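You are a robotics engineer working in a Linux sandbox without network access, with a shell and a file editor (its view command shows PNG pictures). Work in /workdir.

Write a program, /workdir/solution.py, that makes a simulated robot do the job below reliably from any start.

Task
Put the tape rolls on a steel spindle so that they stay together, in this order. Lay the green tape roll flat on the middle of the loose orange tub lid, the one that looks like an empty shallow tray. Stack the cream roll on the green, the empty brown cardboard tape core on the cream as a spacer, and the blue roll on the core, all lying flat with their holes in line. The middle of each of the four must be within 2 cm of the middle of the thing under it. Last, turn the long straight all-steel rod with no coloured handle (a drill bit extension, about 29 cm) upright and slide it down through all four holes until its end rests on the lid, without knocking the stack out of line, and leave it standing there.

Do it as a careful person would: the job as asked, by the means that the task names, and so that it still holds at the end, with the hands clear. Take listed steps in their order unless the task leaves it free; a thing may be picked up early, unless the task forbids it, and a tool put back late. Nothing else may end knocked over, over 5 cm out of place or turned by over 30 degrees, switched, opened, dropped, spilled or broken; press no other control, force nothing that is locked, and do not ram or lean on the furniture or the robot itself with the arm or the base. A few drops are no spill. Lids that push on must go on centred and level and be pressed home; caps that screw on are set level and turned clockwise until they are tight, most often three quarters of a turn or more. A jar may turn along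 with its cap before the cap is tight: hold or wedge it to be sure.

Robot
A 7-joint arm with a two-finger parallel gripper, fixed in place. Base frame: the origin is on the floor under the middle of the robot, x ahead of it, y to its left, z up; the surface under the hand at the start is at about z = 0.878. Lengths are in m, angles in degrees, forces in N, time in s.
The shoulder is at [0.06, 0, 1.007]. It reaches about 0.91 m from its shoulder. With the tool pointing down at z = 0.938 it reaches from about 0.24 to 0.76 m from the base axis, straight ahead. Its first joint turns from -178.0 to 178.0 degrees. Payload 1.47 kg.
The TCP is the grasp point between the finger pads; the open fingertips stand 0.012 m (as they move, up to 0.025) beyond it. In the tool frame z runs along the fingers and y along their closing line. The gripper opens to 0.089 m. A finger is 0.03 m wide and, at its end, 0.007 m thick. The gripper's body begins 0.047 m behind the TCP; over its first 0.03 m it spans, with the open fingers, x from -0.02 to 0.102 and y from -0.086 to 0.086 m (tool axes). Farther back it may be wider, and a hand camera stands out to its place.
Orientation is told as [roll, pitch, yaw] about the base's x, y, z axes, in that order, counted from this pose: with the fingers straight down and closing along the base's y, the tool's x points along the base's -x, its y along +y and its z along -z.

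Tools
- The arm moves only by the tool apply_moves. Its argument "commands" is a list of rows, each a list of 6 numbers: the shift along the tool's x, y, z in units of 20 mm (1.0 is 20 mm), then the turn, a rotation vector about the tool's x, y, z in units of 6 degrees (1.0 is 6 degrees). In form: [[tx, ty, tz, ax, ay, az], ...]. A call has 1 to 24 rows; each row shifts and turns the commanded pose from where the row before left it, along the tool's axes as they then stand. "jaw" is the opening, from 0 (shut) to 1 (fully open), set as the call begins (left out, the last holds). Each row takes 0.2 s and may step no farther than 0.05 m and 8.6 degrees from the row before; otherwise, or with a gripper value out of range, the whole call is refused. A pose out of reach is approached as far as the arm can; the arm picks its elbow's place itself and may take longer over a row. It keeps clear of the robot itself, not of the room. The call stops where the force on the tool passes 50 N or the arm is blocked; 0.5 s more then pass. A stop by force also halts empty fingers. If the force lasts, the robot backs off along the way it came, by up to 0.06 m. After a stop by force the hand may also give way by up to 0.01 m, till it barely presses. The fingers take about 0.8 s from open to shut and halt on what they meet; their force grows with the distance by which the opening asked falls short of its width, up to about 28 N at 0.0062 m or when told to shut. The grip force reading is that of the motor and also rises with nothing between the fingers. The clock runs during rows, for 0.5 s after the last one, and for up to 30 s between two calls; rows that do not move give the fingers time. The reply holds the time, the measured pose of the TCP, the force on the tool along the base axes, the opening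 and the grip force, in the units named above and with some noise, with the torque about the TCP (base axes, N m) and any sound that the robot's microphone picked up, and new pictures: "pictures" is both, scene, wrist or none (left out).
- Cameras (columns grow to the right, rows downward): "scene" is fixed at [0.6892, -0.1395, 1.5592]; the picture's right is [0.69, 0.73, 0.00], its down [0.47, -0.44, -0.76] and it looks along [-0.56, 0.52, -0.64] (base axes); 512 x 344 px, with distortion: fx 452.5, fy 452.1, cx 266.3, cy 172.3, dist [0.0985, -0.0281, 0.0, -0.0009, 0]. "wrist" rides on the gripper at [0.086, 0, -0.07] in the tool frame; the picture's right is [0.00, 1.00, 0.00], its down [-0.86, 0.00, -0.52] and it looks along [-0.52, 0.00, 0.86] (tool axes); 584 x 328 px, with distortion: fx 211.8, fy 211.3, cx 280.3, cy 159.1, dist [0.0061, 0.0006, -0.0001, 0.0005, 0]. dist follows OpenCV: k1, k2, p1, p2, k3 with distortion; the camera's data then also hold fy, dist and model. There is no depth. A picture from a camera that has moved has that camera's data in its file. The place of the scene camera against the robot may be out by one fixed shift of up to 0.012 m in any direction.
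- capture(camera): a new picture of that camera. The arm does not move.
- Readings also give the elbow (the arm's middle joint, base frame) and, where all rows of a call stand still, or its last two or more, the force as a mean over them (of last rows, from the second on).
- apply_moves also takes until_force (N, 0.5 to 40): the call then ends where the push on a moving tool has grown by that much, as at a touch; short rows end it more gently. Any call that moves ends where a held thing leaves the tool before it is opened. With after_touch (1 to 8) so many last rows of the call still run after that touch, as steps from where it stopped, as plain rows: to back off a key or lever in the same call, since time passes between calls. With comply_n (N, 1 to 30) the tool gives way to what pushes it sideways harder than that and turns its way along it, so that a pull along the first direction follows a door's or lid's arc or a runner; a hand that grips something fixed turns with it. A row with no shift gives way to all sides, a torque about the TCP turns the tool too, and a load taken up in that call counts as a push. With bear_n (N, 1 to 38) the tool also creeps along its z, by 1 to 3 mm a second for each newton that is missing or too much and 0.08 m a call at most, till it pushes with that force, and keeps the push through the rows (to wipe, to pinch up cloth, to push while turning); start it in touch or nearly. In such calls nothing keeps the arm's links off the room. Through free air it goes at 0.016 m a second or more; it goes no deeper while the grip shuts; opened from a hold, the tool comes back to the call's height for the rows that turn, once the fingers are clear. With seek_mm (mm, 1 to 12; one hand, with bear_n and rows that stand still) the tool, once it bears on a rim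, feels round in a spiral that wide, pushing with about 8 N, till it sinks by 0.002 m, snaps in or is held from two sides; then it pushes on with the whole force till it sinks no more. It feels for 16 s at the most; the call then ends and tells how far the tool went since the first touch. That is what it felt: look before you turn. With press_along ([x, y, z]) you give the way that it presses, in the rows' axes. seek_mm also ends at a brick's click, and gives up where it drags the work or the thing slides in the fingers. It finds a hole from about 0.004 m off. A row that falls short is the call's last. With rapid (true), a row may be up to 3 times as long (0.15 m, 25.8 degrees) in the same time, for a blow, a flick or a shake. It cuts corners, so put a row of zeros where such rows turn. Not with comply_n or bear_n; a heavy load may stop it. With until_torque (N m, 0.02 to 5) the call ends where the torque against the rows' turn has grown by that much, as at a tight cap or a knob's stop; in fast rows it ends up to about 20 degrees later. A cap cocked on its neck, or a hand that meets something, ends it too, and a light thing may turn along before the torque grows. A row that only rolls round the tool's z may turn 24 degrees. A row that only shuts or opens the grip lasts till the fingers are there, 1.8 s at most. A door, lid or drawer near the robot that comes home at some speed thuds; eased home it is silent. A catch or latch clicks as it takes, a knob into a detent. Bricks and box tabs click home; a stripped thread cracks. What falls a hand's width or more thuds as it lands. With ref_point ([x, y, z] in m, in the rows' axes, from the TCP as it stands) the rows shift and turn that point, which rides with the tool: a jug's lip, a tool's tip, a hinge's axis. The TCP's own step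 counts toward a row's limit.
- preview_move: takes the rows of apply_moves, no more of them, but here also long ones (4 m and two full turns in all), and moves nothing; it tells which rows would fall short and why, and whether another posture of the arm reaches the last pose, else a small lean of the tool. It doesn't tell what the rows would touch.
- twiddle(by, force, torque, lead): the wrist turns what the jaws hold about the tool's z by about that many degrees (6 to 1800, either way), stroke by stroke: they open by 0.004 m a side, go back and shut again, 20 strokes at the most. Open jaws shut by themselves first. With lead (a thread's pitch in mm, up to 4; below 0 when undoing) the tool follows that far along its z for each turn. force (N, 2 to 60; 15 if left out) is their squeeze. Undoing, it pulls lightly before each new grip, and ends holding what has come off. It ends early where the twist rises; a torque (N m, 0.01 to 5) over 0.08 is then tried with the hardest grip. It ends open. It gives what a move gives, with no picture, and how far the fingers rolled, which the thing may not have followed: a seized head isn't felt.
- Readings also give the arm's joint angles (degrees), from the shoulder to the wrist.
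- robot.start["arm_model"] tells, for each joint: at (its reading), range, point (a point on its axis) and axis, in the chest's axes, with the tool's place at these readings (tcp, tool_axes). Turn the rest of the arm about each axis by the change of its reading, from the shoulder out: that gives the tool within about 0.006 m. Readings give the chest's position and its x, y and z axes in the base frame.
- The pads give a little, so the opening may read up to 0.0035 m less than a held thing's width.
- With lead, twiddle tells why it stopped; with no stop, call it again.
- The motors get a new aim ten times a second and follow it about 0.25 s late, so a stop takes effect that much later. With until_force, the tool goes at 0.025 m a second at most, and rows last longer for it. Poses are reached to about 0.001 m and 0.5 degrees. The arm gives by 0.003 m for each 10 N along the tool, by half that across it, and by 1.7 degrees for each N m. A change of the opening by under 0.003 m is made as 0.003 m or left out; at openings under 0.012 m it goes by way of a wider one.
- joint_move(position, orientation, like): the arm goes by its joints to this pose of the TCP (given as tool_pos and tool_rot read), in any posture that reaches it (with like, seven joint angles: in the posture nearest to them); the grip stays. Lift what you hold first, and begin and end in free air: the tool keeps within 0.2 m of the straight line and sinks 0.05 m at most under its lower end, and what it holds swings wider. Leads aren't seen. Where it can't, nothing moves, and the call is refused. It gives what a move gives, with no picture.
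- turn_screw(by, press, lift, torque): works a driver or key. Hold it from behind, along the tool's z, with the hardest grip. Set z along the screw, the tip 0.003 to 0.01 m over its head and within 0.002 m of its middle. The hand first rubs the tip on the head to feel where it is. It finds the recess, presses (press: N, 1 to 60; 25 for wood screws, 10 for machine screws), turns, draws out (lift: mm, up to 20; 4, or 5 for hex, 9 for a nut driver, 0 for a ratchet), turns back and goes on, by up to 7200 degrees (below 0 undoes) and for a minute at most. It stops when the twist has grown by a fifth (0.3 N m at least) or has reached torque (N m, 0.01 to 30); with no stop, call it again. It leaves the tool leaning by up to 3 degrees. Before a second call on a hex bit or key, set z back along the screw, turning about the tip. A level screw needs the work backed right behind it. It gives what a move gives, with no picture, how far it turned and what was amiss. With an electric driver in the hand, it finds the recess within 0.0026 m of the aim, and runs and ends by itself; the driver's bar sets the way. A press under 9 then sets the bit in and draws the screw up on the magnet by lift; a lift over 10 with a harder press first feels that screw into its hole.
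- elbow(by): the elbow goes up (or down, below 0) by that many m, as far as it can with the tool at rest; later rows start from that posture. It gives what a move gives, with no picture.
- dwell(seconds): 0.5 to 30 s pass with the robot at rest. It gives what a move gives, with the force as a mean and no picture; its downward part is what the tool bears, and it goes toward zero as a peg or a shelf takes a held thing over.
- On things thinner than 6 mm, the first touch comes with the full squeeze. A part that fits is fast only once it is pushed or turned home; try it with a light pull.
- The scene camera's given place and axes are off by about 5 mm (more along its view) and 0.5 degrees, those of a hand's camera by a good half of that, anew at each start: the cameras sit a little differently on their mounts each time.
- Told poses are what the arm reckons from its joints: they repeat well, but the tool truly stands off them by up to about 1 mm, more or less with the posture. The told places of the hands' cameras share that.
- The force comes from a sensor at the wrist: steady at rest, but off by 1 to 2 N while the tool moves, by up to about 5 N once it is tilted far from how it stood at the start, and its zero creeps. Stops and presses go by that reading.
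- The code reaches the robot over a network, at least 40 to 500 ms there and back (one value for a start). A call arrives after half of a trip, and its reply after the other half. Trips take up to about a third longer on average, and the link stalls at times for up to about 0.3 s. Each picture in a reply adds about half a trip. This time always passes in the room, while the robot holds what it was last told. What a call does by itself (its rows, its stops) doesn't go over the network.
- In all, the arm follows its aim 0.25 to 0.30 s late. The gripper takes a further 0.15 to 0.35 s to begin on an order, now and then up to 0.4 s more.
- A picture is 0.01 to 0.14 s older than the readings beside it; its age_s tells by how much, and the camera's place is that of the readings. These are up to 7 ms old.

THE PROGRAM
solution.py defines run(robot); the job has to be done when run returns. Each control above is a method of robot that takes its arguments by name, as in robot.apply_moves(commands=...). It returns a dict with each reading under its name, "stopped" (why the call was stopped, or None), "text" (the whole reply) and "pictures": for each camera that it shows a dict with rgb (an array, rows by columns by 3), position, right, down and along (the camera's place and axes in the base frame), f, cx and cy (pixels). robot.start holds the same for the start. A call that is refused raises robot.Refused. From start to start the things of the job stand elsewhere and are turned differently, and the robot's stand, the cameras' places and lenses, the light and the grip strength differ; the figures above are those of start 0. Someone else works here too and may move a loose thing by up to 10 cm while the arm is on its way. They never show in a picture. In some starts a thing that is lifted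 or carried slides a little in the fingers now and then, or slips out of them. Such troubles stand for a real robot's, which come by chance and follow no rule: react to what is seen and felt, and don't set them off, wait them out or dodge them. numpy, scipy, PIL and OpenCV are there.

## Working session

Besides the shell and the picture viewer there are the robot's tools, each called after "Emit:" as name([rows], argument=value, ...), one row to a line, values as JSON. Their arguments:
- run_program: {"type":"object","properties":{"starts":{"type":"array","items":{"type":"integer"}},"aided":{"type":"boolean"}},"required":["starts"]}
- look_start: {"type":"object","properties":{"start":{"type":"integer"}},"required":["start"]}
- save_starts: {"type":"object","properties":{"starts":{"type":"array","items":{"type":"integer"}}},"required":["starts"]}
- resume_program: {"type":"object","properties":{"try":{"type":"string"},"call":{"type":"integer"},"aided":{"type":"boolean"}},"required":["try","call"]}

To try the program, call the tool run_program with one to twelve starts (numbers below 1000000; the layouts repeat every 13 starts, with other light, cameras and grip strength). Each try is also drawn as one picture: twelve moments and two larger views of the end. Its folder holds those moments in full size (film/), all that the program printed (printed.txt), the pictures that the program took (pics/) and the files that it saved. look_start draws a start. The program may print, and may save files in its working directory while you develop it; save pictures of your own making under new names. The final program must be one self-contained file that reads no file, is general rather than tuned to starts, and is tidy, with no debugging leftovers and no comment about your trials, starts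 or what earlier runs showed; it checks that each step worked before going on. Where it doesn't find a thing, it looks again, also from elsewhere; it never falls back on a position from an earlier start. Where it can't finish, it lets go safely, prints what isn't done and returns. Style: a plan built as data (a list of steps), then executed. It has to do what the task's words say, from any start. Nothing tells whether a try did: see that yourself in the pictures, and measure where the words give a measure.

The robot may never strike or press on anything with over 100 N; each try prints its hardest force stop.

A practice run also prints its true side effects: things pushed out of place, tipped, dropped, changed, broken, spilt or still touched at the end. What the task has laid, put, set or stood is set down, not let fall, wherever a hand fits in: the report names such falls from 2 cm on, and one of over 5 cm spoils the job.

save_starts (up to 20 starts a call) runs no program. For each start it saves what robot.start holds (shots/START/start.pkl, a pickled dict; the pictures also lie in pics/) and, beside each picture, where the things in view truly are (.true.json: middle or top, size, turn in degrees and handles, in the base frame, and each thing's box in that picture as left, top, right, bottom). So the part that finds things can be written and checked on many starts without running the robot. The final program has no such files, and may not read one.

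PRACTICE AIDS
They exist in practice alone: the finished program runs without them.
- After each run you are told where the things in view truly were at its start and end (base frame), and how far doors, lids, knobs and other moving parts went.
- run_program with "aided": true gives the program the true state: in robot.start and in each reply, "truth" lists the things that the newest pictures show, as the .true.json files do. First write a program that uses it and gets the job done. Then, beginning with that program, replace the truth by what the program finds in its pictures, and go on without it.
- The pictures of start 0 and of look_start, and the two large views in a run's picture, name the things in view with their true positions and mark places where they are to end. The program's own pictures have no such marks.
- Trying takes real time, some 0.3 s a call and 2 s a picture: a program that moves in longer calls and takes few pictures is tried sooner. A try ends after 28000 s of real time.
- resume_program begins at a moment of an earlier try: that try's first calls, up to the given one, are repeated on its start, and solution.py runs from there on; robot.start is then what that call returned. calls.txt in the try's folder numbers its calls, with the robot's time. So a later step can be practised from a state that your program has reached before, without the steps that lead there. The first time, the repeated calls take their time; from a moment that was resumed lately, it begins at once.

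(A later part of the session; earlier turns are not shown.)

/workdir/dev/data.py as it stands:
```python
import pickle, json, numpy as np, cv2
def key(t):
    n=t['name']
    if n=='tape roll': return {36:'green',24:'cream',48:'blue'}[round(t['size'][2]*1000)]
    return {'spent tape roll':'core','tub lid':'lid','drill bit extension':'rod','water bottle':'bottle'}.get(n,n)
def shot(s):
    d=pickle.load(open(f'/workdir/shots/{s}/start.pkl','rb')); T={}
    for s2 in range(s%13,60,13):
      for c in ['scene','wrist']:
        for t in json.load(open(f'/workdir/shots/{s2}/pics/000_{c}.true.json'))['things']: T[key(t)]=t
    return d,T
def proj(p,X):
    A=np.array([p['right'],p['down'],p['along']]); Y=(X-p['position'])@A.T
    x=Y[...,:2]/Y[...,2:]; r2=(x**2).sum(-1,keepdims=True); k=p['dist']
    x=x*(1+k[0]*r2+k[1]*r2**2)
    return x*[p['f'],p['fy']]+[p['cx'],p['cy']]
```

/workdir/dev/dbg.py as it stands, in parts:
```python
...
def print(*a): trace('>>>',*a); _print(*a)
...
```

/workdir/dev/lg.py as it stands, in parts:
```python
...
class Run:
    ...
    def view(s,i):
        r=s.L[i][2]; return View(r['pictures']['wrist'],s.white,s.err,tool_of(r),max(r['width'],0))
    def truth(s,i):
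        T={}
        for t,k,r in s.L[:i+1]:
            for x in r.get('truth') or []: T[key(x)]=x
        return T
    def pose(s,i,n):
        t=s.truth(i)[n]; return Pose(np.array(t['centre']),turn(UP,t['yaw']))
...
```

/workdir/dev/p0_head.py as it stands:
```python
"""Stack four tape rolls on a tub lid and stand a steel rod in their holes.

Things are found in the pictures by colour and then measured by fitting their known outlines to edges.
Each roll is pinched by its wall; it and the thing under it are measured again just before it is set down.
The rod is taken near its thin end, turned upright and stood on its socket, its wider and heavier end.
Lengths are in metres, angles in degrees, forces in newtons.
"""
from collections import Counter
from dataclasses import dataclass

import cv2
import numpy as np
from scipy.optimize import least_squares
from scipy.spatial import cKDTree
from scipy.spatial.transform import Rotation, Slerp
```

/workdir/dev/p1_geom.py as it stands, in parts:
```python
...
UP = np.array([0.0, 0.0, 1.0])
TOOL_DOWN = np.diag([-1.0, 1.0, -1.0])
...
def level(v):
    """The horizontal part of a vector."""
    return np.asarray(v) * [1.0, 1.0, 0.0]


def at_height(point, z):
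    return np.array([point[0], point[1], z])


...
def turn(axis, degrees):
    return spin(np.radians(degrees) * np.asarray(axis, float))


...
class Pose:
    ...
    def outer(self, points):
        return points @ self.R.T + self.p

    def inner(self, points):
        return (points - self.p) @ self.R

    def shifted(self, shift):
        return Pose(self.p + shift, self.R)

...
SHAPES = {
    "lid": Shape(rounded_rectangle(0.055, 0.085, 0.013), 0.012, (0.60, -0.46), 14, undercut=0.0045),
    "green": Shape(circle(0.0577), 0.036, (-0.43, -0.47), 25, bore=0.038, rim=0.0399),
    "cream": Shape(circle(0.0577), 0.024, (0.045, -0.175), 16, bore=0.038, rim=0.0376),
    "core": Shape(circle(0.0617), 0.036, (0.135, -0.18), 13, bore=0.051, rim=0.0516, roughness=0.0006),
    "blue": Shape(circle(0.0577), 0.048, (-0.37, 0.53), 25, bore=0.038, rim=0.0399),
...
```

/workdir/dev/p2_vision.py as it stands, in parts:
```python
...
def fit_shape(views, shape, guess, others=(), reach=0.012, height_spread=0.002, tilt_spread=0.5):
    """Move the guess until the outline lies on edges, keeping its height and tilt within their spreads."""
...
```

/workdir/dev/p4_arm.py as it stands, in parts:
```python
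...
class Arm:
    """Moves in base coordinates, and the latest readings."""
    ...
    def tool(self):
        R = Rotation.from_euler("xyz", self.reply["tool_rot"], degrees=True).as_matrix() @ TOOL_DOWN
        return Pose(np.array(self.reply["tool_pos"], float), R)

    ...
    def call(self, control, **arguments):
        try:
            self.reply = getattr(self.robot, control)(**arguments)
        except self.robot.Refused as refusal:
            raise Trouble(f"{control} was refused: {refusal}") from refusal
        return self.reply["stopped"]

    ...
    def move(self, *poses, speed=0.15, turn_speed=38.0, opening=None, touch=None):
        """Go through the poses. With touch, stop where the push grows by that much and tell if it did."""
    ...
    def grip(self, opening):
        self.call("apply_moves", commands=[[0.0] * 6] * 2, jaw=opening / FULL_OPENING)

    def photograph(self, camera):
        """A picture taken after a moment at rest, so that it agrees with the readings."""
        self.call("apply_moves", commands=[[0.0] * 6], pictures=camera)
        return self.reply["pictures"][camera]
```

```bash
cd /workdir/dev; cat p6_moves.py p7_task.py
```

```text
# ---------------------------------------------------------------- getting about

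MARGIN = 0.018                # kept round and under the hand and its load on the way
TOUCH = 3.0


def arch(heights):
    """The lowest line without hollows that lies nowhere under these evenly spaced heights."""
    corners = [0]
    while corners[-1] < len(heights) - 1:
        rises = heights[corners[-1] + 1:] - heights[corners[-1]]
        corners.append(corners[-1] + 1 + int(np.argmax(rises / np.arange(1, len(rises) + 1))))
    return np.interp(np.arange(len(heights)), corners, heights[corners])


def moving_points(bench, opening):
    """Points of the hand and what it holds, in the tool frame."""
    load = [bench.in_hand.outer(body_points(bench.held))] if bench.held else []
    return np.vstack([hand_points(opening), *load])


def lifted(pose, points, relief):
    """The pose, raised as far as it takes for the points to keep their margin."""
    return pose.shifted(max(0.0, MARGIN - relief.headroom(pose.outer(points), MARGIN)) * UP)


def travel(bench, goal, opening=None):
    """Go up, across and down to the goal, over everything in between and no higher than that takes."""
    arm = bench.arm
    points, relief = moving_points(bench, max(arm.opening, opening or 0.0)), bench.relief(bench.table)
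    path = arm.model.between(arm.tool, goal)
    needed = np.array([lifted(pose, points, relief).p[2] for pose in path])
    path = [Pose(at_height(pose.p, z), pose.R) for pose, z in zip(path, arch(needed))]
    if any(arm.model.solve(pose) is None for pose in path[3::4] + path[-1:]):
        raise Trouble("the way is out of reach")
    speed = 0.12 if bench.held else 0.17
    if path[0].p[2] > arm.tool.p[2] + 0.002:
        arm.move(path[0], speed=speed)
    arm.move(*path[1:], speed=speed, opening=opening)
    if path[-1].p[2] > goal.p[2] + 0.002:
        arm.move(goal, speed=0.08)


def go_and_look(bench, pose):
    """Look from the pose, or from above it if something stands there."""
    opening = None if bench.held else FULL_OPENING
    travel(bench, lifted(pose, moving_points(bench, FULL_OPENING), bench.relief(bench.table)), opening)
    return bench.look()


def backed(pose, distance):
    """The pose drawn back along the fingers."""
    return pose.shifted(-distance * pose.R[:, 2])


def easiest(bench, options, stages):
    """Of the (cost, pose) options, the cheapest pose for which the arm reaches all of stages(pose), or None."""
    for _, pose in sorted(options, key=lambda option: option[0]):
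        if all(bench.arm.model.solve(stage) is not None for stage in stages(pose)):
            return pose
    return None


def awkwardness(bench, pose):
    """A small cost, like a lack of clearance in metres, for turning the wrist far and for reaching far."""
    model = bench.arm.model
    twist = model.twist(pose)
    return (2e-5 * abs(twist - model.twist(bench.arm.tool)) + 4e-4 * max(0.0, abs(twist) - 130)
            + 0.3 * max(0.0, norm(level(pose.p - model.points[0])) - 0.6))


def room(relief, pose, opening):
    """The clearance of the fingers and, wanting more, of the hand's body at a pose; 0 if either has none."""
    fingers = relief.clearance(pose.outer(box_points(finger_boxes(opening))), 0.018)
    body = relief.clearance(pose.outer(BODY_POINTS), 0.06)
    return fingers + 0.4 * body if fingers >= 0.006 and body >= 0.009 else 0.0


# ---------------------------------------------------------------- surveying and searching

def sighting(view, name, centre, reach):
    """The best fit of a thing lying flat at about the centre's height, within reach of it, or None."""
    centre = centre + SHAPES[name].height / 2 * UP
    return best_fit([view], name, propose(view, name, centre, reach), height_spread=0.04)


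def agreeing(fits):
    """The largest group of fits that put a thing in the same place, joined into one."""
    groups = [[other for other in fits if norm(other.pose.p - fit.pose.p) < 0.02] for fit in reversed(fits)]
    group = max(groups, key=len)
    return Fit(group[0].pose, [edges for fit in group for edges in fit.edges])


def survey(bench):
    """Find the lid and the rings, the table's height, what else stands about and how the hand camera sits."""
    arm = bench.arm
    scene = arm.photograph("scene")
    first = [View(scene, estimate_white(scene["rgb"]), np.zeros(6)), bench.look()]
    seen = [sighting(view, name, bench.middle, 0.55) for view in first for name in SHAPES]
    places = np.array([fit.pose.p for fit in seen if fit] or [bench.middle])
    bench.middle = at_height((places.min(axis=0) + places.max(axis=0)) / 2, bench.table)
    arm.move(arm.model.within_reach(Pose(at_height(arm.tool.p, max(arm.tool.p[2], COUNTER + 0.38)), arm.tool.R)),
             opening=FULL_OPENING)
    stations, fits = [], {name: [] for name in SHAPES}
    for pose in bench.overviews():
        arm.swing_to(pose)
        stations.append([bench.look()])
        inward = -heading(arm.model.bearing(pose.p))
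        for way in (inward, turn(UP, 70) @ inward):
            arm.move(pose.shifted(0.05 * way))
            stations[-1].append(bench.look())
        for name in SHAPES:
            fits[name] += filter(None, (sighting(view, name, bench.middle, 0.55) for view in stations[-1]))
        if len(stations) >= 3 and all(len(found) >= 2 for found in fits.values()):
            break
    missing = [name for name, found in fits.items() if not found]
    if missing:
        raise Trouble(f"not found: {', '.join(missing)}")
    joined = {name: agreeing(found) for name, found in fits.items()}
    table = np.median([fit.pose.p[2] - SHAPES[name].height / 2 for name, fit in joined.items()])
    bench.mount_error, bench.table, bench.poses = calibrate(sum(stations, []), joined, table)
    bench.unsure_way = UP @ stations[0][0].camera.R
    bench.homes = dict(bench.poses)
    bench.clutter = np.vstack([raised_points(views, bench.table) for views in stations])
    for name, found in fits.items():
        for pose in [bench.poses[name]] + [f.pose for f in found if norm(f.pose.p - bench.poses[name].p) > 0.02]:
            bench.forget_clutter(name, pose)
    tall = bench.clutter[:, 2] > bench.table + TALL
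    points = bench.clutter[tall]
    points = points[cKDTree(points).query_ball_point(points, 0.02, return_length=True) >= 10]
    points[:, 2] = np.maximum(points[:, 2], bench.table + TALLEST)
    bench.clutter = np.vstack([bench.clutter[~tall], points])


def surveyed(bench):
    return bench.clutter is not None


def search(bench, name):
    """Look for the lid or a ring from one high place after another."""
    for pose in bench.overviews():
        view = go_and_look(bench, pose)
        found = bench.measure(name, view, reach=0.55)
        bench.notice_changes(view, but=name)
        if found:
            return
    raise Trouble(f"the {name} one is not found")


def remeasure(bench, name, view):
    """Measure a thing that the hand has come to. Tell if it is still about where the hand was sent."""
    before = bench.poses[name]
    if not bench.measure(name, view):
        bench.lost.add(name)
        raise Trouble(f"the {name} one is no longer here")
    bench.notice_changes(view, but=name)
    after = bench.poses[name]
    if norm(after.p - before.p) > 0.012 or angle_between(after.R[:, 2], before.R[:, 2]) > 8:
        raise Trouble(f"the {name} one is not where it was")


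def inspect_stack(bench):
    """Look at the lid and what lies on it from the side and above, and measure all of it."""
    point = bench.top("lid") + 0.07 * UP
    relief, bearing = bench.relief(bench.table), bench.arm.model.bearing(point)
    poses = [bench.viewpoint(point, bearing + twist, 62, 0.32, 22) for twist in (90, -90)]
    points = moving_points(bench, FULL_OPENING)
    view = go_and_look(bench, min(poses, key=lambda pose: lifted(pose, points, relief).p[2] + awkwardness(bench, pose)))
    bench.notice_changes(view)
    bench.measure_covered(view)
    return view


# ---------------------------------------------------------------- taking and leaving things

def grip_width(name):
    """How far apart the flat pads stand on the rod or on a ring's wall."""
    if name == "rod":
        return 2 * ROD_RADIUS
    return SHAPES[name].radius - np.sqrt(SHAPES[name].bore ** 2 - 0.015 ** 2)


def loose_opening(name):
    return grip_width(name) + (0.026 if name == "rod" else 0.019)


def holding(bench):
    """Whether the fingers stand as far apart as the held thing is thick."""
    return abs(bench.arm.opening - grip_width(bench.held)) < 0.0055


def feel_for_table(bench, pose):
    """Go down from the pose until the fingertips touch the table, and tell how high it is."""
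    arm = bench.arm
    tips = fingertip(arm.opening)
    touched = arm.move(Pose(at_height(pose.p, bench.table - 0.016 + tips), pose.R), speed=0.008, touch=TOUCH)
    return arm.tool.p[2] - tips if touched else None


def blocked(bench):
    """Note that a finger came down on something, so that the next try takes another way."""
    arm = bench.arm
    tips = arm.tool.outer(box_points(finger_boxes(arm.opening)[[0, 4]]))
    bench.clutter = np.vstack([bench.clutter, tips])
    return Trouble("a finger came down on something")


def take(bench, name, grasp):
    """With the open fingers over a thing, go down to the grasp, close them on it and lift it a little."""
    arm = bench.arm
    if bench.unsure_way is not None and (grasp.p[2] - fingertip(0) < bench.table + 0.012):
        if arm.move(grasp.shifted(0.012 * UP), speed=0.025, touch=TOUCH):
            raise blocked(bench)
        height = feel_for_table(bench, grasp)
        if height is None or height > bench.table + 0.012:
            raise blocked(bench)
        grasp = grasp.shifted((height - bench.table) * UP)
        bench.felt_table(height)
        arm.move(grasp)
    elif arm.move(grasp, speed=0.02, touch=TOUCH) and norm(arm.tool.p - grasp.p) > 0.003:
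        raise blocked(bench)
    arm.grip(0.0)
    bench.held, bench.in_hand = name, grasp.inverse() @ bench.poses[name]
    if not holding(bench):
        bench.held = None
        raise Trouble(f"the fingers did not close on the {name} one")
    arm.move(arm.tool.shifted(0.015 * UP), speed=0.05)


def look_at_load(bench):
    if not holding(bench):
        raise Trouble(f"the {bench.held} one has left the fingers")
    view = bench.look()
    if bench.held in RINGS:
        bench.measure_held_ring(view)
    return view


def lower(bench, goal, slack):
    """Lower the held thing until it bears on something, which must be within slack of the goal's height."""
    arm = bench.arm
    touched = arm.tool.p[2] > goal.p[2] + slack + 0.01 and arm.move(
        goal.shifted((slack + 0.002) * UP), speed=0.025, touch=TOUCH)
    touched = touched or arm.move(goal.shifted(-slack * UP), speed=0.008, touch=TOUCH)
    if not touched or arm.tool.p[2] > goal.p[2] + slack:
        arm.move(arm.tool.shifted(0.02 * UP), speed=0.05)
        raise Trouble(f"the {bench.held} one did not come to rest at the right height")


def release(bench, distance):
    """Open the fingers and draw them back off the thing."""
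    arm, name = bench.arm, bench.held
    bench.poses[name], bench.held = arm.tool @ bench.in_hand, None
    arm.grip(loose_opening(name))
    arm.move(backed(arm.tool, distance), speed=0.08)


# ---------------------------------------------------------------- the rings

def wall_grasps(name):
    """Ways to pinch a ring's wall from above, as tool poses in the ring's frame."""
    shape, width = SHAPES[name], grip_width(name)
    z = shape.height / 2 - min(shape.height - 0.005, 0.032) + fingertip(width)
    return [Pose((shape.radius - width / 2) * heading(side) + z * UP, facing(side + quarter))
            for side in range(0, 360, 15) for quarter in (90, -90)]


def pick_ring(bench, name):
    arm, opening = bench.arm, loose_opening(name)
    relief, ring = bench.relief(bench.table - 0.1, but=name), bench.poses[name]
    options = [(awkwardness(bench, pose) - space, pose) for pose in (ring @ grasp for grasp in wall_grasps(name))
               if (space := room(relief, pose, opening))]
    grasp = easiest(bench, options, lambda pose: [pose, backed(pose, 0.08)])
    if grasp is None:
        raise Trouble(f"there is no room to take the {name} ring")
    on_ring = ring.inverse() @ grasp
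    travel(bench, backed(grasp, 0.08), opening)
    remeasure(bench, name, bench.look())
    arm.move(backed(bench.poses[name] @ on_ring, 0.04), speed=0.08)
    remeasure(bench, name, bench.look())
    grasp = bench.poses[name] @ on_ring
    arm.move(backed(grasp, 0.04))
    take(bench, name, grasp)
    look_at_load(bench)


def ring_placing(bench, seat, camera_side):
    """The tool pose that holds the ring level with the middle of its underside at the seat."""
    R = facing(camera_side)
    axis = R @ bench.in_hand.R[:, 2]
    if angle_between(axis, UP) > 2.0:
        R = swing(axis, UP) @ R
    return Pose(seat + SHAPES[bench.held].height / 2 * UP - R @ bench.in_hand.p, R)


def choose_placing(bench, seat):
    """The camera's side for setting the held ring down, and a pose beside the seat from which the camera sees it."""
    relief, points = bench.relief(bench.table - 0.1), moving_points(bench, bench.arm.opening)

    def beside(pose):
        return lifted(pose.shifted(0.125 * unit(level(pose.R @ bench.in_hand.p)) + 0.025 * UP), points, relief)

    options = []
    for side in range(0, 360, 15):
        pose = ring_placing(bench, seat, side)
        if space := room(relief, pose, loose_opening(bench.held)):
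            aside = beside(pose)
            options.append((awkwardness(bench, pose) - space + 0.2 * (aside.p[2] - pose.p[2])
                            + 0.02 * norm(aside.p - bench.arm.tool.p), side))
    side = easiest(bench, options, lambda side: [(pose := ring_placing(bench, seat, side)), beside(pose)])
    if side is None:
        raise Trouble(f"there is no room to set the {bench.held} ring down")
    return side, beside(ring_placing(bench, seat, side))


def set_ring_down(bench, seat, side):
    """From just above the seat: set the ring down, let go, and see where it lies."""
    name, goal = bench.held, ring_placing(bench, seat, side)
    bench.arm.move(goal.shifted(0.012 * UP), speed=0.05)
    lower(bench, goal, 0.007)
    release(bench, 0.08)
    remeasure(bench, name, bench.look())


def place_ring(bench, base):
    side, beside = choose_placing(bench, bench.top(base))
    travel(bench, beside)
    remeasure(bench, base, look_at_load(bench))
    travel(bench, ring_placing(bench, bench.top(base), side).shifted(0.02 * UP))
    if bench.still_there(base, look_at_load(bench)) is False:
        raise Trouble(f"the {base} one is not where it was")
    set_ring_down(bench, bench.top(base), side)


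def put_ring_aside(bench):
    """Set the held ring down on the freest of the places near where the rings first lay."""
    relief, points = bench.relief(bench.table - 0.1), body_points(bench.held)
    seats = [at_height(bench.homes[name].p, bench.table) for name in RINGS]
    seat = max(seats, key=lambda seat: relief.clearance(seat + points + SHAPES[bench.held].height / 2 * UP, 0.03)
               - 0.01 * norm(seat - bench.homes[bench.held].p))
    side, _ = choose_placing(bench, seat)
    travel(bench, ring_placing(bench, seat, side).shifted(0.02 * UP))
    look_at_load(bench)
    set_ring_down(bench, seat, side)


def stack_ring(bench, name, base):
    """Lay a ring on the middle of its base, first putting aside any other ring that lies on either."""
    for thing in (name, base):
        if thing in bench.lost:
            search(bench, thing)
    while in_the_way := bench.lying_on(name) or [ring for ring in bench.lying_on(base) if ring != name]:
        if bench.held:
            put_aside(bench)
        pick_ring(bench, in_the_way[0])
        put_aside(bench)
    if bench.held != name:
        if bench.held:
            put_aside(bench)
        pick_ring(bench, name)
    place_ring(bench, base)


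def rests_on(bench, name, base):
    """Whether a ring lies flat on the middle of its base, well within what the job allows."""
    if not surveyed(bench) or {name, base} & {bench.held, *bench.lost}:
        return False
    pose, covered = bench.poses[name], bool(bench.lying_on(name))
    gap = pose.p - SHAPES[name].height / 2 * UP - bench.top(base)
    return norm(level(gap)) < (0.015 if covered else 0.009) and abs(gap[2]) < 0.009 and pose.tilt < (8 if covered else 4)


# ---------------------------------------------------------------- the rod

ROD_SURE = 0.8


def rod_height(bench):
    return bench.table + 0.0065


def find_rod(bench):
    """Pick out bars of the rod's length from high up, then look closely at each until one has the rod's socket."""
    model = bench.arm.model
    for pose in bench.overviews():
        view = go_and_look(bench, pose)
        bench.notice_changes(view)
        for guess in propose_rod([view], at_height(bench.middle, rod_height(bench)), 0.4, bench.rings(), count=2):
            across = wrap(heading_of(guess.R[:, 1]) - model.bearing(guess.p) + 90) % 180 - 90
            for twist in [twist for twist in (across, across - 180 * np.sign(across)) if abs(twist) < 160]:
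                close = go_and_look(bench, bench.viewpoint(guess.p, model.bearing(guess.p) + twist, 20, 0.27))
                rod, score = fit_rod(close, guess, bench.rings())
                if score > ROD_SURE:
                    bench.poses["rod"] = rod
                    bench.homes.setdefault("rod", rod)
                    bench.lost.discard("rod")
                    bench.forget_clutter("rod", rod)
                    return
    raise Trouble("the rod is not found")


def rod_grasp(bench, rod, along, camera_way=-1):
    """The tool pose that pinches the lying rod that far from its middle, with the camera to the thin end or not."""
    point = at_height(rod.p + along * rod.R[:, 0], bench.table + 0.0012 + fingertip(grip_width("rod")))
    return Pose(point, facing(heading_of(camera_way * rod.R[:, 0])))


def choose_rod_grasp(bench, rod, places):
    """The roomiest of the (along, camera_way) places on the rod that the arm reaches, or None."""
    relief = bench.relief(bench.table - 0.1, but="rod")
    options = [(awkwardness(bench, pose) - space + 0.001 * rank, place) for rank, place in enumerate(places)
               if (space := room(relief, pose := rod_grasp(bench, rod, *place), loose_opening("rod")))]
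    return easiest(bench, options, lambda place: [(pose := rod_grasp(bench, rod, *place)), backed(pose, 0.1)])


def pick_rod(bench, place):
    arm, before = bench.arm, bench.poses["rod"]
    travel(bench, backed(rod_grasp(bench, before, *place), 0.1), loose_opening("rod"))
    view = bench.look()
    bench.notice_changes(view)
    rod, score = fit_rod(view, before, bench.rings())
    if score < 0.6 or abs((rod.p - before.p) @ rod.R[:, 0]) > 0.02 or rod.R[:, 0] @ before.R[:, 0] < 0.99:
        bench.lost.add("rod")
        raise Trouble("the rod is not where it was")
    bench.poses["rod"] = rod = rod.shifted((before.p - rod.p) @ rod.R[:, 0] * rod.R[:, 0])
    grasp = rod_grasp(bench, rod, *place)
    arm.move(backed(grasp, 0.09))
    if arm.move(backed(grasp, 0.012), speed=0.025, touch=TOUCH):
        raise blocked(bench)
    height = feel_for_table(bench, grasp)
    if height is None or height > bench.table + 0.005:
        raise blocked(bench)
    bench.poses["rod"] = rod.shifted((height - bench.table) * UP)
    grasp = grasp.shifted((height - bench.table) * UP)
    arm.move(grasp)
    take(bench, "rod", grasp)
    look_at_load(bench)


FOR_STANDING = [(-0.055, -1), (-0.065, -1), (-0.045, -1), (-0.075, -1), (-0.085, -1)]
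FOR_SHIFTING = [(along, way) for along in (0, 0.025, -0.025, 0.05, -0.05, 0.08, -0.08) for way in (-1, 1)]


def put_rod_aside(bench):
    """Lay the held rod down near where it first lay, where there is room to take it by its thin end."""
    home, relief, points = bench.homes["rod"], bench.relief(bench.table - 0.1), body_points("rod")
    options = []
    for yaw in range(-45, 46, 15):
        for shift in [distance * heading(side) for distance in (0, 0.03, 0.06, 0.09) for side in range(0, 360, 45)]:
            rod = Pose(home.p + shift, turn(UP, yaw) @ home.R)
            free = relief.clearance(rod.outer(points), 0.018)
            space = free >= 0.009 and min(room(relief, pose, loose_opening("rod")) for pose in (
                rod_grasp(bench, rod, *FOR_STANDING[0]), rod @ bench.in_hand.inverse()))
            if space:
                options.append((0.1 * norm(shift) + 1e-4 * abs(yaw) - space - free, rod))
    rod = easiest(bench, options, lambda rod: [rod_grasp(bench, rod, *FOR_STANDING[0]), rod @ bench.in_hand.inverse()])
    if rod is None:
        raise Trouble("there is no room to lay the rod down")
    goal = rod @ bench.in_hand.inverse()
    travel(bench, goal.shifted(0.025 * UP))
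    lower(bench, goal, 0.012)
    release(bench, 0.08)


def put_aside(bench):
    (put_rod_aside if bench.held == "rod" else put_ring_aside)(bench)


def rod_standing(bench, foot, camera_side):
    """The tool pose that holds the rod upright with its socket's end at the foot."""
    R = facing(camera_side, 90)
    R = swing(R @ bench.in_hand.R[:, 0], -UP) @ R
    return Pose(foot + ROD_LENGTH / 2 * UP - R @ bench.in_hand.p, R)


def stand_rod(bench, top):
    """Take the rod, turn it upright beside the stack, and slide it down through the holes onto the lid."""
    arm, model = bench.arm, bench.arm.model
    while bench.held != "rod":
        if "rod" in bench.lost or "rod" not in bench.poses:
            find_rod(bench)
        if place := choose_rod_grasp(bench, bench.poses["rod"], FOR_STANDING):
            pick_rod(bench, place)
        elif place := choose_rod_grasp(bench, bench.poses["rod"], FOR_SHIFTING):
            pick_rod(bench, place)
            put_rod_aside(bench)
        else:
            raise Trouble("there is no room to take the rod")

    def foot():
        return at_height(bench.poses[top].p, bench.table + 0.003)

    def beside(pose):
        return lifted(backed(pose, 0.15).shifted(0.025 * UP), points, relief)

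    relief, points = bench.relief(bench.table - 0.1), moving_points(bench, arm.opening)
    rise = bench.top(top)[2] - foot()[2] + 0.02
    options = []
    for twist in [*range(-120, -59, 15), *range(60, 121, 15)]:
        pose = rod_standing(bench, foot(), side := model.bearing(foot()) + twist)
        space = min(relief.clearance(backed(pose, back).outer(BODY_POINTS), 0.06) for back in (0.03, 0.09, 0.15))
        options.append((3e-4 * abs(abs(twist) - 90) - space + 0.3 * (beside(pose).p[2] - pose.p[2]), side))
    side = easiest(bench, options, lambda side: [(pose := rod_standing(bench, foot(), side)), beside(pose),
                                                 pose.shifted(rise * UP)])
    if side is None:
        raise Trouble("there is no room to stand the rod")
    goal = rod_standing(bench, foot(), side)
    if arm.tool.R[2, 2] < -0.9:
        turned = Pose(arm.tool.p, facing(model.bearing(arm.tool.p) + model.twist(goal)))
        travel(bench, lifted(turned, points, bench.relief(bench.table)))
    travel(bench, beside(goal))
    view = look_at_load(bench)
    remeasure(bench, top, view)
    bench.measure_covered(view)
    goal = rod_standing(bench, foot(), side)
    travel(bench, goal.shifted(rise * UP))
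    look_at_load(bench)
    lower(bench, goal, 0.015)
    look_at_load(bench)
    release(bench, 0.14)
    bench.rod_set = True
    inspect_stack(bench)


def rod_stands(bench, top):
    return bench.rod_set


# ---------------------------------------------------------------- the plan

@dataclass
class Step:
    what: str
    do: callable
    done: callable
    things: tuple = ()


PLAN = [
    Step("survey the bench", survey, surveyed),
    Step("lay the green roll on the lid", stack_ring, rests_on, ("green", "lid")),
    Step("stack the cream roll on the green", stack_ring, rests_on, ("cream", "green")),
    Step("stack the core on the cream roll", stack_ring, rests_on, ("core", "cream")),
    Step("stack the blue roll on the core", stack_ring, rests_on, ("blue", "core")),
    Step("stand the rod in the holes", stand_rod, rod_stands, ("blue",)),
]
TRIES = 8


def recover(bench):
    """After trouble: get the empty hand clear, and if a thing has fallen, see where everything lies now."""
    arm = bench.arm
    if not surveyed(bench) or (bench.held and holding(bench)):
        return
    fallen, bench.held = bench.held, None
    if fallen:
        bench.lost.add(fallen)
        arm.call("dwell", seconds=2.0)
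    elif arm.opening < 0.03:
        arm.grip(arm.opening + 0.02)
    if fallen in RINGS:
        search(bench, fallen)
    if fallen and bench.lying_on("lid"):
        inspect_stack(bench)


def give_up(bench):
    """Put down whatever is held and leave the hand clear."""
    try:
        if bench.held and holding(bench):
            put_aside(bench)
    except Trouble:
        if bench.held:
            bench.arm.move(bench.arm.tool.shifted(-0.4 * UP), speed=0.02, touch=TOUCH)
            release(bench, 0.08)


def run(robot):
    bench = Bench(Arm(robot))
    tries, troubled = Counter(), False
    while step := next((step for step in PLAN if not step.done(bench, *step.things)), None):
        tries[step.what] += 1
        if tries[step.what] > TRIES or bench.rod_set:
            break
        try:
            if troubled:
                troubled = False
                recover(bench)
            else:
                step.do(bench, *step.things)
        except Trouble as trouble:
            print(f"{step.what}: {trouble}")
            troubled = True
    undone = [step.what for step in PLAN if not step.done(bench, *step.things)]
    if undone:
        give_up(bench)
    print("Not done: " + "; ".join(undone) if undone else "Done.")
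```

```bash
cd /workdir/dev; cat dbg.py lg.py
```

```text
# ======== development wrapper
import pickle, time
_run = run
def _key(t):
    n=t['name']
    if n=='tape roll': return {36:'green',24:'cream',48:'blue'}[round(t['size'][2]*1000)]
    return {'spent tape roll':'core','tub lid':'lid','drill bit extension':'rod','water bottle':'bottle'}.get(n,n)
TRUTH={}
_f=open('trace.txt','w')
_print=print
def trace(*a): _print(*a,file=_f,flush=True)
def print(*a): trace('>>>',*a); _print(*a)
class Spy:
    def __init__(self, robot):
        self.robot=robot; self.start=robot.start; self.Refused=robot.Refused; self.log=[]; self.note('start',{},robot.start)
    def note(self,name,kw,r):
        import sys
        f=sys._getframe(); names=[]
        while f:
            if f.f_code.co_name not in('note','call','go','g','run','<module>','__init__','move','photograph') and 'solution' in f.f_code.co_filename: names.append(f.f_code.co_name)
            f=f.f_back
        tag='/'.join(names[::-1][-4:])
        self.log.append((tag,{k:v for k,v in kw.items() if k!='commands'},{k:v for k,v in r.items() if k not in('scene','wrist')}))
        trace('#%d'%(len(self.log)-1),tag,r['clock'],r['tool_pos'],r['tool_rot'],'F',r['wrist_force'],'w',r['width'],r['grasp_force'],'q',[round(a) for a in r['joint angles']],(r['stopped'] or '')[:90],[l for l in r['text'].split('\n') if 'sound' in l or 'thud' in l or 'heard' in l] or '')
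        for t in r.get('truth') or []:
            n=_key(t)
            if n in TRUTH and np.linalg.norm(np.array(TRUTH[n]['centre'])-t['centre'])>0.0015:
                trace('     * true',n,t['centre'],t.get('yaw'),t.get('tilt'))
            TRUTH[n]=t
    def __getattr__(self,name):
        def go(**kw):
            r=getattr(self.robot,name)(**kw)
            if 'tool_pos' in r: self.note(name,kw,r)
            return r
        return go
def run(robot):
    spy=Spy(robot)
    try: _run(spy)
    finally: pickle.dump(spy.log,open('log.pkl','wb'))

def _err(name,pose):
    t=TRUTH.get(name)
    return '%s %s tilt %.1f'%(name,np.round(pose.p,4),pose.tilt)+(' err %s true tilt %s'%(np.round((pose.p-t['centre'])*1000,1),t.get('tilt')) if t else '')
def _wrap(owner,attr,after):
    f=getattr(owner,attr) if owner else globals()[attr]
    def g(*a,**k):
        r=f(*a,**k); after(r,*a,**k); return r
    if owner: setattr(owner,attr,g)
    else: globals()[attr]=g
_wrap(Bench,'measure',lambda r,b,n,*a,**k: trace('     measure',r,_err(n,b.poses[n])))
_wrap(Bench,'measure_held_ring',lambda r,b,v: trace('     held',_err(b.held,b.poses[b.held]),'in hand',np.round(b.in_hand.p*1000,1)))
def _st(r,b,n,v):
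    f=fit_shape([v],SHAPES[n],b.poses[n],b.rings(but=n),reach=0.006,height_spread=0.004)
    if r is not True or f.support<0.8 or f.count<45: trace('     still',n,r,round(f.support,2),f.count,np.round((f.pose.p-b.poses[n].p)*1000,1))
_wrap(Bench,'still_there',_st)
_wrap(Bench,'measure_covered',lambda r,b,v: [trace('     covered',_err(n,b.poses[n])) for n in SHAPES])
_wrap(Bench,'felt_table',lambda r,b,h: trace('     table',h,np.round(b.mount_error,4)))
_wrap(None,'fit_rod',lambda r,*a: trace('     rod %.2f'%r[1],_err('rod',r[0]),round(heading_of(r[0].R[:,0]),1)))
def _cal(r,*a): trace('     calibrate',np.round(r[0],4),r[1]); [trace('       ',_err(n,p)) for n,p in r[2].items()]
_wrap(None,'calibrate',_cal)
_wrap(None,'easiest',lambda r,b,o,s: trace('     options',len(o),np.round(sorted(x[0] for x in o)[:4],4)))
def _rel(r,b,*a,**k):
    if not hasattr(b,'saved'): b.saved=1; pickle.dump((b.clutter,{n:(p.p,p.R) for n,p in b.poses.items()},b.table,b.mount_error),open('bench.pkl','wb'))
_wrap(Bench,'relief',_rel)
from data import *
import time,glob,sys
exec(''.join(open('/workdir/dev/'+f).read() for f in ['p0_head.py','p1_geom.py','p2_vision.py','p2b_rod.py','p3_scene.py','p4_arm.py','p5_bench.py','p6_moves.py','p7_task.py']))
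np.set_printoptions(suppress=True,linewidth=170,precision=1)
def tool_of(r): return Pose(np.array(r['tool_pos']),Rotation.from_euler('xyz',r['tool_rot'],degrees=True).as_matrix()@TOOL_DOWN)
class Run:
    def __init__(s,name):
        s.dir=glob.glob('/workdir/runs/'+name)[-1]; s.L=pickle.load(open(s.dir+'/log.pkl','rb'))
        s.clutter,s.poses,s.table,s.err=pickle.load(open(s.dir+'/bench.pkl','rb'))
        for l in open(s.dir+'/trace.txt'):
            if l.startswith('     table'): s.err=np.array(l[l.index('[')+1:l.index(']')].split(),float); s.table=float(l.split()[1]); break
        s.looks=[i for i,(t,k,r) in enumerate(s.L) if 'wrist' in (r.get('pictures') or {})]
        s.white=np.median([estimate_white(s.L[i][2]['pictures']['wrist']['rgb']) for i in s.looks[:11]],0)
    def view(s,i):
        r=s.L[i][2]; return View(r['pictures']['wrist'],s.white,s.err,tool_of(r),max(r['width'],0))
    def truth(s,i):
        T={}
        for t,k,r in s.L[:i+1]:
            for x in r.get('truth') or []: T[key(x)]=x
        return T
    def pose(s,i,n):
        t=s.truth(i)[n]; return Pose(np.array(t['centre']),turn(UP,t['yaw']))
    def rgb(s,i): return s.L[i][2]['pictures']['wrist']['rgb'][...,::-1].copy()
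def draw(im,fit,k=2,gain=0):
    for e in fit.edges:
        m=e.misfit(fit.pose)
        for px,mm,n,sg in zip(e.pixels,m,e.normals,e.noise):
            a=tuple(np.round((px+0.5)*k-0.5).astype(int))
            cv2.circle(im,a,1,(255,255,0) if abs(mm)<2.5 else (0,0,255),-1)
            if gain: cv2.line(im,a,tuple(np.round((px-gain*mm*sg*n+0.5)*k-0.5).astype(int)),(255,0,255),1)
def save(ims,cols):
    ims=list(ims)
    while len(ims)%cols: ims.append(np.zeros_like(ims[0]))
    cv2.imwrite('/workdir/v/a.png',np.vstack([np.hstack(ims[i:i+cols]) for i in range(0,len(ims),cols)]))
```

```bash
cd /workdir/runs/006_start0; ls; grep -v '^#' trace.txt | cut -c1-150 | head -120
```

```text
bench.pkl
calls.txt
film
film.png
log.pkl
pics
printed.txt
solution.py
trace.txt
     calibrate [ 0.0005  0.0023  0.0006  0.0022 -0.0033  0.0013] 0.8969358969951167
        lid [0.2316 0.2895 0.9024] tilt 0.0 err [-1.4 -0.5 -0.6] true tilt 0
        green [0.3237 0.1687 0.9157] tilt 0.0 err [-1.3 -1.3 -0.3] true tilt 0
        cream [0.1212 0.3687 0.909 ] tilt 0.0 err [-1.8 -0.3 -0. ] true tilt 0
        core [0.4179 0.2767 0.915 ] tilt 0.0 err [-1.1 -0.3 -1. ] true tilt 0
        blue [0.4869 0.431  0.9206] tilt 0.0 err [-1.1  0.  -1.4] true tilt 0
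     options 22 [-0.0419 -0.0418 -0.0416 -0.0414]
     measure True green [0.3241 0.1684 0.9161] tilt 0.0 err [-0.9 -1.6  0.1] true tilt 0
     measure True green [0.3242 0.168  0.9164] tilt 0.0 err [-0.8 -2.   0.4] true tilt 0
     table 0.8984632822390478 [ 0.0005  0.0027 -0.0009  0.0022 -0.0033  0.0013]
     * true green [0.323, 0.167, 0.916] 45.0 0
     * true green [0.323, 0.167, 0.93] 45.0 0
     held green [0.321  0.1667 0.9304] tilt 0.9 err [-2.  -0.3 -0.6] true tilt 0 in hand [ -1.6 -43.2  14.5]
     options 22 [-0.0321 -0.0319 -0.0319 -0.0313]
     * true green [0.323, 0.167, 0.958] 45.0 0
     * true green [0.262, 0.413, 0.954] 70.0 1
     held green [0.2593 0.4119 0.9539] tilt 0.8 err [-2.7 -1.1 -0.1] true tilt 0 in hand [ -1.8 -43.1  14.8]
     measure True lid [0.2331 0.288  0.9045] tilt 0.0 err [ 0.1 -2.   1.5] true tilt 0
     * true green [0.235, 0.289, 0.949] 70.0 0
     held green [0.2333 0.2874 0.9484] tilt 0.7 err [-1.7 -1.6 -0.6] true tilt 0 in hand [ -1.8 -43.1  14.5]
     still lid True 1.0 51 [-0.   0.3 -0.3]
     * true green [0.236, 0.289, 0.94] 70.0 0
     * true green [0.235, 0.289, 0.928] 70.0 0
     * true green [0.237, 0.288, 0.923] 69.0 5
     measure True green [0.2365 0.2868 0.9252] tilt 4.7 err [-0.5 -1.2  2.2] true tilt 5
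     options 28 [-0.042  -0.0417 -0.0416 -0.0414]
     measure True green [0.2364 0.2867 0.9254] tilt 4.8 err [-0.6 -1.3  2.4] true tilt 5
     measure True green [0.2368 0.287  0.9254] tilt 4.8 err [-0.2 -1.   2.4] true tilt 5
     * true green [0.236, 0.286, 0.923] 69.0 5
     * true lid [0.235, 0.287, 0.903] 134.0 0
     * true green [0.236, 0.286, 0.938] 69.0 5
     held green [0.2335 0.2842 0.9372] tilt 4.4 err [-2.5 -1.8 -0.8] true tilt 5 in hand [ -2.1 -42.9  14.7]
     options 23 [-0.0344 -0.0341 -0.0338 -0.0332]
     * true green [0.236, 0.285, 0.952] 69.0 5
     * true green [0.263, 0.413, 0.954] 69.0 0
     held green [0.2608 0.4103 0.9532] tilt 0.5 err [-2.2 -1.7 -0.8] true tilt 0 in hand [ -1.7 -42.9  14.9]
     measure True lid [0.234  0.2853 0.9043] tilt 0.0 err [-1.  -1.7  1.3] true tilt 0
     * true green [0.236, 0.287, 0.948] 69.0 0
     held green [0.2334 0.286  0.9483] tilt 1.5 err [-2.6 -1.  -0.7] true tilt 0 in hand [ -2.4 -43.1  14.5]
     still lid True 1.0 51 [ 0.3  0.2 -0. ]
     * true green [0.237, 0.287, 0.941] 69.0 0
     * true green [0.236, 0.287, 0.928] 70.0 0
     * true green [0.237, 0.286, 0.923] 69.0 5
     measure True green [0.2367 0.2846 0.9255] tilt 4.7 err [-0.3 -1.4  2.5] true tilt 5
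     options 28 [-0.042  -0.0417 -0.0416 -0.0414]
     measure True green [0.2365 0.2846 0.9255] tilt 4.7 err [-0.5 -1.4  2.5] true tilt 5
     measure True green [0.2369 0.2846 0.9254] tilt 4.8 err [-0.1 -1.4  2.4] true tilt 5
     * true green [0.237, 0.283, 0.923] 68.0 5
     * true lid [0.235, 0.284, 0.903] 133.0 0
     * true green [0.237, 0.283, 0.938] 68.0 5
     held green [0.2346 0.2816 0.938 ] tilt 4.4 err [-2.4 -1.4  0. ] true tilt 5 in hand [ -2.1 -43.2  14.7]
     options 24 [-0.0344 -0.034  -0.0338 -0.0332]
     * true green [0.238, 0.283, 0.951] 68.0 5
     * true green [0.262, 0.409, 0.953] 68.0 0
     held green [0.2599 0.4075 0.9534] tilt 1.1 err [-2.1 -1.5 -0.6] true tilt 0 in hand [ -1.8 -43.   14.8]
     measure True lid [0.2349 0.2819 0.9045] tilt 0.0 err [-0.1 -2.1  1.5] true tilt 0
     * true green [0.237, 0.283, 0.949] 68.0 0
     * true green [0.236, 0.284, 0.95] 68.0 0
     held green [0.2334 0.2821 0.9494] tilt 1.6 err [-2.6 -1.9 -0.6] true tilt 0 in hand [ -2.7 -42.9  14.6]
     still lid True 0.98 51 [-0.4  0.3 -0.1]
     * true green [0.239, 0.283, 0.94] 68.0 0
     * true green [0.239, 0.283, 0.928] 68.0 0
     * true green [0.239, 0.283, 0.923] 67.0 5
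     measure True green [0.2393 0.2809 0.9253] tilt 4.8 err [ 0.3 -2.1  2.3] true tilt 5
     options 28 [-0.042  -0.0417 -0.0416 -0.0414]
     measure True green [0.2389 0.281  0.9256] tilt 4.8 err [-0.1 -2.   2.6] true tilt 5
     measure True green [0.2391 0.2811 0.9257] tilt 4.8 err [ 0.1 -1.9  2.7] true tilt 5
     * true green [0.239, 0.279, 0.923] 67.0 5
     * true lid [0.235, 0.28, 0.903] 133.0 0
     * true green [0.239, 0.279, 0.938] 67.0 5
     held green [0.2363 0.2776 0.9376] tilt 4.4 err [-2.7 -1.4 -0.4] true tilt 5 in hand [ -2.3 -43.3  15.4]
     options 24 [-0.0344 -0.0341 -0.0338 -0.0332]
     * true green [0.238, 0.279, 0.951] 67.0 5
     * true green [0.264, 0.406, 0.954] 67.0 1
     held green [0.2612 0.4038 0.9536] tilt 0.4 err [-2.8 -1.2 -0.4] true tilt 1 in hand [ -2.6 -43.   15.4]
     measure True lid [0.2343 0.2785 0.9042] tilt 0.0 err [-0.7 -1.5  1.2] true tilt 0
     * true green [0.238, 0.28, 0.949] 67.0 0
     held green [0.2353 0.2793 0.948 ] tilt 0.8 err [-2.7 -1.7 -1. ] true tilt 0 in hand [ -2.  -43.2  16. ]
     still lid True 1.0 51 [ 0.1  0.3 -0. ]
     * true green [0.236, 0.28, 0.941] 67.0 0
     * true green [0.237, 0.28, 0.927] 67.0 1
     * true green [0.238, 0.278, 0.923] 66.0 5
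     * true lid [0.237, 0.279, 0.903] 132.0 0
     measure True green [0.2379 0.2768 0.9256] tilt 4.7 err [-0.1 -1.2  2.6] true tilt 5
     options 28 [-0.042  -0.0417 -0.0416 -0.0414]
     measure True green [0.2375 0.2771 0.9255] tilt 4.7 err [-0.5 -0.9  2.5] true tilt 5
     measure True green [0.2379 0.2771 0.9255] tilt 4.8 err [-0.1 -0.9  2.5] true tilt 5
     * true green [0.237, 0.276, 0.923] 66.0 5
     * true lid [0.236, 0.276, 0.903] 132.0 0
     * true green [0.237, 0.276, 0.938] 66.0 5
     held green [0.2346 0.2744 0.9382] tilt 4.5 err [-2.4 -1.6 -0.8] true tilt 5 in hand [ -2.3 -43.1  14.3]
     options 24 [-0.0344 -0.0341 -0.0338 -0.0331]
     * true green [0.237, 0.276, 0.951] 66.0 5
     * true green [0.263, 0.403, 0.954] 66.0 1
     held green [0.2608 0.4008 0.9529] tilt 1.2 err [-2.2 -1.2 -1.1] true tilt 1 in hand [ -1.7 -42.8  14.9]
     measure True lid [0.2352 0.2745 0.9044] tilt 0.0 err [-0.8 -1.5  1.4] true tilt 0
     * true green [0.237, 0.276, 0.949] 66.0 0
     held green [0.2342 0.2749 0.9484] tilt 0.3 err [-2.8 -1.1 -0.6] true tilt 0 in hand [ -2.2 -43.   14.5]
     still lid True 1.0 52 [ 0.1  0.2 -0.2]
     * true green [0.238, 0.275, 0.941] 66.0 0
     * true green [0.238, 0.277, 0.928] 66.0 1
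     measure True green [0.2377 0.2757 0.9294] tilt 0.0 err [-0.3 -1.3  2.4] true tilt 0
     options 14 [-0.037  -0.0358 -0.0355 -0.0338]
     measure True cream [0.123  0.3675 0.9106] tilt 0.0 err [ 0.  -1.5  1.6] true tilt 0
     measure True cream [0.1234 0.3675 0.9108] tilt 0.0 err [ 0.4 -1.5  1.8] true tilt 0
     * true cream [0.124, 0.367, 0.909] 53.0 0
     * true cream [0.124, 0.367, 0.923] 53.0 0
     held cream [0.1228 0.365  0.9231] tilt 1.3 err [-1.2 -2.   0.1] true tilt 0 in hand [ -0.6 -43.2  20.7]
     options 24 [-0.0339 -0.0339 -0.0339 -0.0339]
     * true cream [0.124, 0.366, 0.941] 53.0 1
     * true cream [0.175, 0.386, 0.984] 81.0 1
     held cream [0.1741 0.3835 0.984 ] tilt 1.5 err [-0.9 -2.5  0. ] true tilt 1 in hand [ -0.4 -43.3  20.6]
     measure True green [0.2382 0.2764 0.929 ] tilt 0.0 err [ 0.2 -0.6  2. ] true tilt 0
     * true cream [0.238, 0.279, 0.978] 81.0 1
     held cream [0.2372 0.2767 0.9784] tilt 1.6 err [-0.8 -2.3  0.4] true tilt 1 in hand [ -0.6 -43.5  20.7]
     still green True 1.0 43 [0.3 0.2 0.2]
     * true cream [0.239, 0.279, 0.972] 81.0 1
     * true cream [0.239, 0.278, 0.957] 81.0 0
     measure True cream [0.2394 0.2775 0.9597] tilt 0.0 err [ 0.4 -0.5  2.7] true tilt 0
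     options 20 [-0.0419 -0.0418 -0.0415 -0.0406]
```

```bash
cd /workdir/runs/006_start0; grep -n 'place_ring' trace.txt | head -14 | cut -c1-230; cd /workdir/dev; cat > t6.py <<'E'
from lg import *
r=Run('006_start0')
for i in r.looks:
    tag=r.L[i][0]
    if 'set_ring_down' in tag:
        v=r.view(i); T=r.truth(i)
        f=fit_shape([v],SHAPES['green'],r.pose(i,'green'),height_spread=0.03,tilt_spread=20)
        lid=r.pose(i,'lid')
        print(i,tag,'axis in lid',np.round(f.pose.R[:,2]@lid.R,3)*57,'pos in lid',lid.inner(f.pose.p)*1000,'tool in lid',lid.inner(v.tool.p)*1000,'tool y',np.round(v.tool.R[:,1]@lid.R,2), T['lid']['size'],T['lid']['yaw'],T['green']['size'])
        if i>110: break
E
python t6.py
```

```text
48:#33 stack_ring/place_ring/travel 64.4 [0.2935, 0.1329, 0.973] [0.3, 0.1, 139.3] F [0.2, -0.1, -1.7] w 0.0248 28.0 q [46, -43, -13, 151, -9, 72, 80]  
50:#34 stack_ring/place_ring/travel 67.6 [0.25, 0.3698, 0.9679] [-0.4, 0.0, 165.0] F [-0.1, -0.1, -1.8] w 0.0248 28.1 q [61, -10, 2, 128, 0, 62, 78]  
52:#35 stack_ring/place_ring/look_at_load/look 68.5 [0.2499, 0.3698, 0.9684] [-0.3, 0.0, 165.0] F [0.2, 0.0, -1.7] w 0.0248 28.4 q [61, -10, 2, 128, 0, 62, 78]  
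55:#36 stack_ring/place_ring/travel 70.8 [0.224, 0.2449, 0.9634] [0.0, -0.2, 165.0] F [0.3, -0.1, -1.4] w 0.0248 27.8 q [61, -35, -4, 149, -2, 66, 74]  
57:#37 stack_ring/place_ring/look_at_load/look 71.7 [0.224, 0.2453, 0.9629] [0.0, -0.2, 165.1] F [0.0, 0.1, -1.6] w 0.0248 27.8 q [61, -35, -4, 149, -2, 66, 74]  
60:#38 stack_ring/place_ring/set_ring_down 73.2 [0.2239, 0.2458, 0.9548] [0.3, 0.3, 165.0] F [0.1, 0.1, -1.6] w 0.0248 27.5 q [61, -34, -4, 150, -3, 65, 74]  
62:#39 stack_ring/place_ring/set_ring_down/lower 76.0 [0.2237, 0.2458, 0.9418] [-0.2, 0.1, 165.1] F [0.2, 0.3, 0.0] w 0.0248 27.9 q [61, -34, -4, 152, -3, 62, 74] stopped in row 11: the force on the tool changed by as much as was 
64:#40 place_ring/set_ring_down/release/grip 77.5 [0.2236, 0.2457, 0.9418] [-0.2, 0.1, 165.1] F [0.1, -0.2, 0.0] w 0.0418 0.1 q [61, -34, -4, 152, -3, 62, 74]  
66:#41 stack_ring/place_ring/set_ring_down/release 79.5 [0.2237, 0.2456, 1.0218] [-0.2, 0.1, 165.1] F [-0.1, 0.0, -0.1] w 0.0418 0.0 q [60, -37, -3, 140, -2, 76, 73]  
67:#42 stack_ring/place_ring/set_ring_down/look 80.4 [0.2238, 0.2456, 1.0216] [-0.2, 0.1, 165.1] F [-0.2, -0.2, 0.1] w 0.0418 0.1 q [60, -37, -3, 140, -2, 76, 73]  
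86:#52 stack_ring/place_ring/travel 94.7 [0.2234, 0.2426, 0.9685] [2.6, 4.1, 165.0] F [0.2, 0.1, -1.8] w 0.0245 28.3 q [59, -35, 0, 148, -5, 69, 76]  
88:#53 stack_ring/place_ring/travel 96.8 [0.2512, 0.369, 0.968] [-0.1, 0.4, 164.9] F [0.0, -0.1, -1.6] w 0.0245 28.0 q [61, -10, 2, 128, 0, 62, 78]  
90:#54 stack_ring/place_ring/look_at_load/look 97.7 [0.2512, 0.3685, 0.968] [-0.1, 0.4, 164.9] F [-0.1, -0.1, -1.5] w 0.0245 28.1 q [61, -10, 1, 128, 0, 62, 78]  
93:#55 stack_ring/place_ring/travel 100.1 [0.2242, 0.2435, 0.9623] [0.1, -0.3, 164.8] F [-0.1, 0.1, -1.4] w 0.0245 28.1 q [59, -35, -3, 149, -2, 66, 73]  
42 stack_ring/place_ring/set_ring_down/look axis in lid [ 4.7 -0.2 56.8] pos in lid [-2.6  0.4 22.3] tool in lid [-23.4  38.2 118.6] tool y [-0.5  0.9 -0. ] [0.11, 0.17, 0.012] 134.0 [0.116, 0.116, 0.036]
61 stack_ring/place_ring/set_ring_down/look axis in lid [ 4.7 -0.2 56.8] pos in lid [-2.9  0.3 22.5] tool in lid [-24.6  38.6 118.3] tool y [-0.5  0.8 -0. ] [0.11, 0.17, 0.012] 134.0 [0.116, 0.116, 0.036]
80 stack_ring/place_ring/set_ring_down/look axis in lid [ 4.8 -0.2 56.8] pos in lid [-4.5 -0.3 22.4] tool in lid [-26.2  37.  118.8] tool y [-0.5  0.8  0. ] [0.11, 0.17, 0.012] 133.0 [0.116, 0.116, 0.036]
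99 stack_ring/place_ring/set_ring_down/look axis in lid [ 4.7 -0.3 56.8] pos in lid [-2.2  0.8 22.7] tool in lid [-24.3  38.5 118.9] tool y [-0.6  0.8 -0. ] [0.11, 0.17, 0.012] 132.0 [0.116, 0.116, 0.036]
118 stack_ring/place_ring/set_ring_down/look axis in lid [ 0.4 -0.2 57. ] pos in lid [-1.3 -1.1 26.4] tool in lid [-25.3  36.3 118. ] tool y [-0.6  0.8 -0. ] [0.11, 0.17, 0.012] 132.0 [0.116, 0.116, 0.036]
```

```bash
cd /workdir/dev; cat > x1.py <<'E'

def run(robot):
    arm=Arm.__new__(Arm); arm.robot=robot; arm.reply=robot.start
    T={}
    def truth():
        for t in arm.reply.get('truth') or []:
            n=t['name']
            if n=='tub lid': T['lid']=t
            if n=='tape roll' and abs(t['size'][2]-0.036)<1e-3: T['green']=t
        return T
    truth()
    arm.photograph('scene'); truth()
    for yaw in (165,157,150,142,135):
        out=[]
        for off in (0,2,-2,4,-4,1,-1):
            R=Rotation.from_euler('xyz',[0,0,yaw],degrees=True).as_matrix()@TOOL_DOWN
            arm.move(Pose(at_height(arm.tool.p,0.957),R)); arm.call('apply_moves',commands=[[0]*6]); truth()
            lid=Pose(np.array(T['lid']['centre']),turn(UP,T['lid']['yaw']))
            g=np.array(T['green']['centre'])
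            inh=arm.tool.inner(g)
            want=lid.outer(np.array([off/1000,0,0]))
            goal=Pose(arm.tool.p+level(want-g)+(0.927-g[2])*UP,arm.tool.R)
            arm.move(goal.shifted(0.008*UP),speed=0.04)
            arm.move(goal.shifted(-0.005*UP),speed=0.008,touch=3); truth()
            a=lid.inner(np.array(T['green']['centre']))[0]*1000
            z=arm.tool.p[2]
            arm.grip(0.04); arm.call('apply_moves',commands=[[0]*6]*2); truth()
            out.append('%d:(%.1f) t%d ry%d z%.4f'%(off,a,T['green']['tilt'],T['green']['yaw']-T['lid']['yaw'],z))
            g=np.array(T['green']['centre'])
            arm.move(Pose(at_height(g-arm.tool.R@[0,-0.0455,0],0.9415),arm.tool.R))
            arm.grip(0)
            arm.move(arm.tool.shifted(0.015*UP),speed=0.05)
        print(yaw,np.round(inh*1000,1),' | '.join(out))
E
cat p0_head.py p1_geom.py p4_arm.py x1.py > ../solution.py; sed -n 35,42p /workdir/runs/006_start0/calls.txt | cut -c1-150
```

```text
35 68.5 s apply_moves
36 70.8 s apply_moves
37 71.7 s apply_moves
38 73.2 s apply_moves
39 76.0 s apply_moves
40 77.5 s apply_moves
41 79.5 s apply_moves
42 80.4 s apply_moves
```

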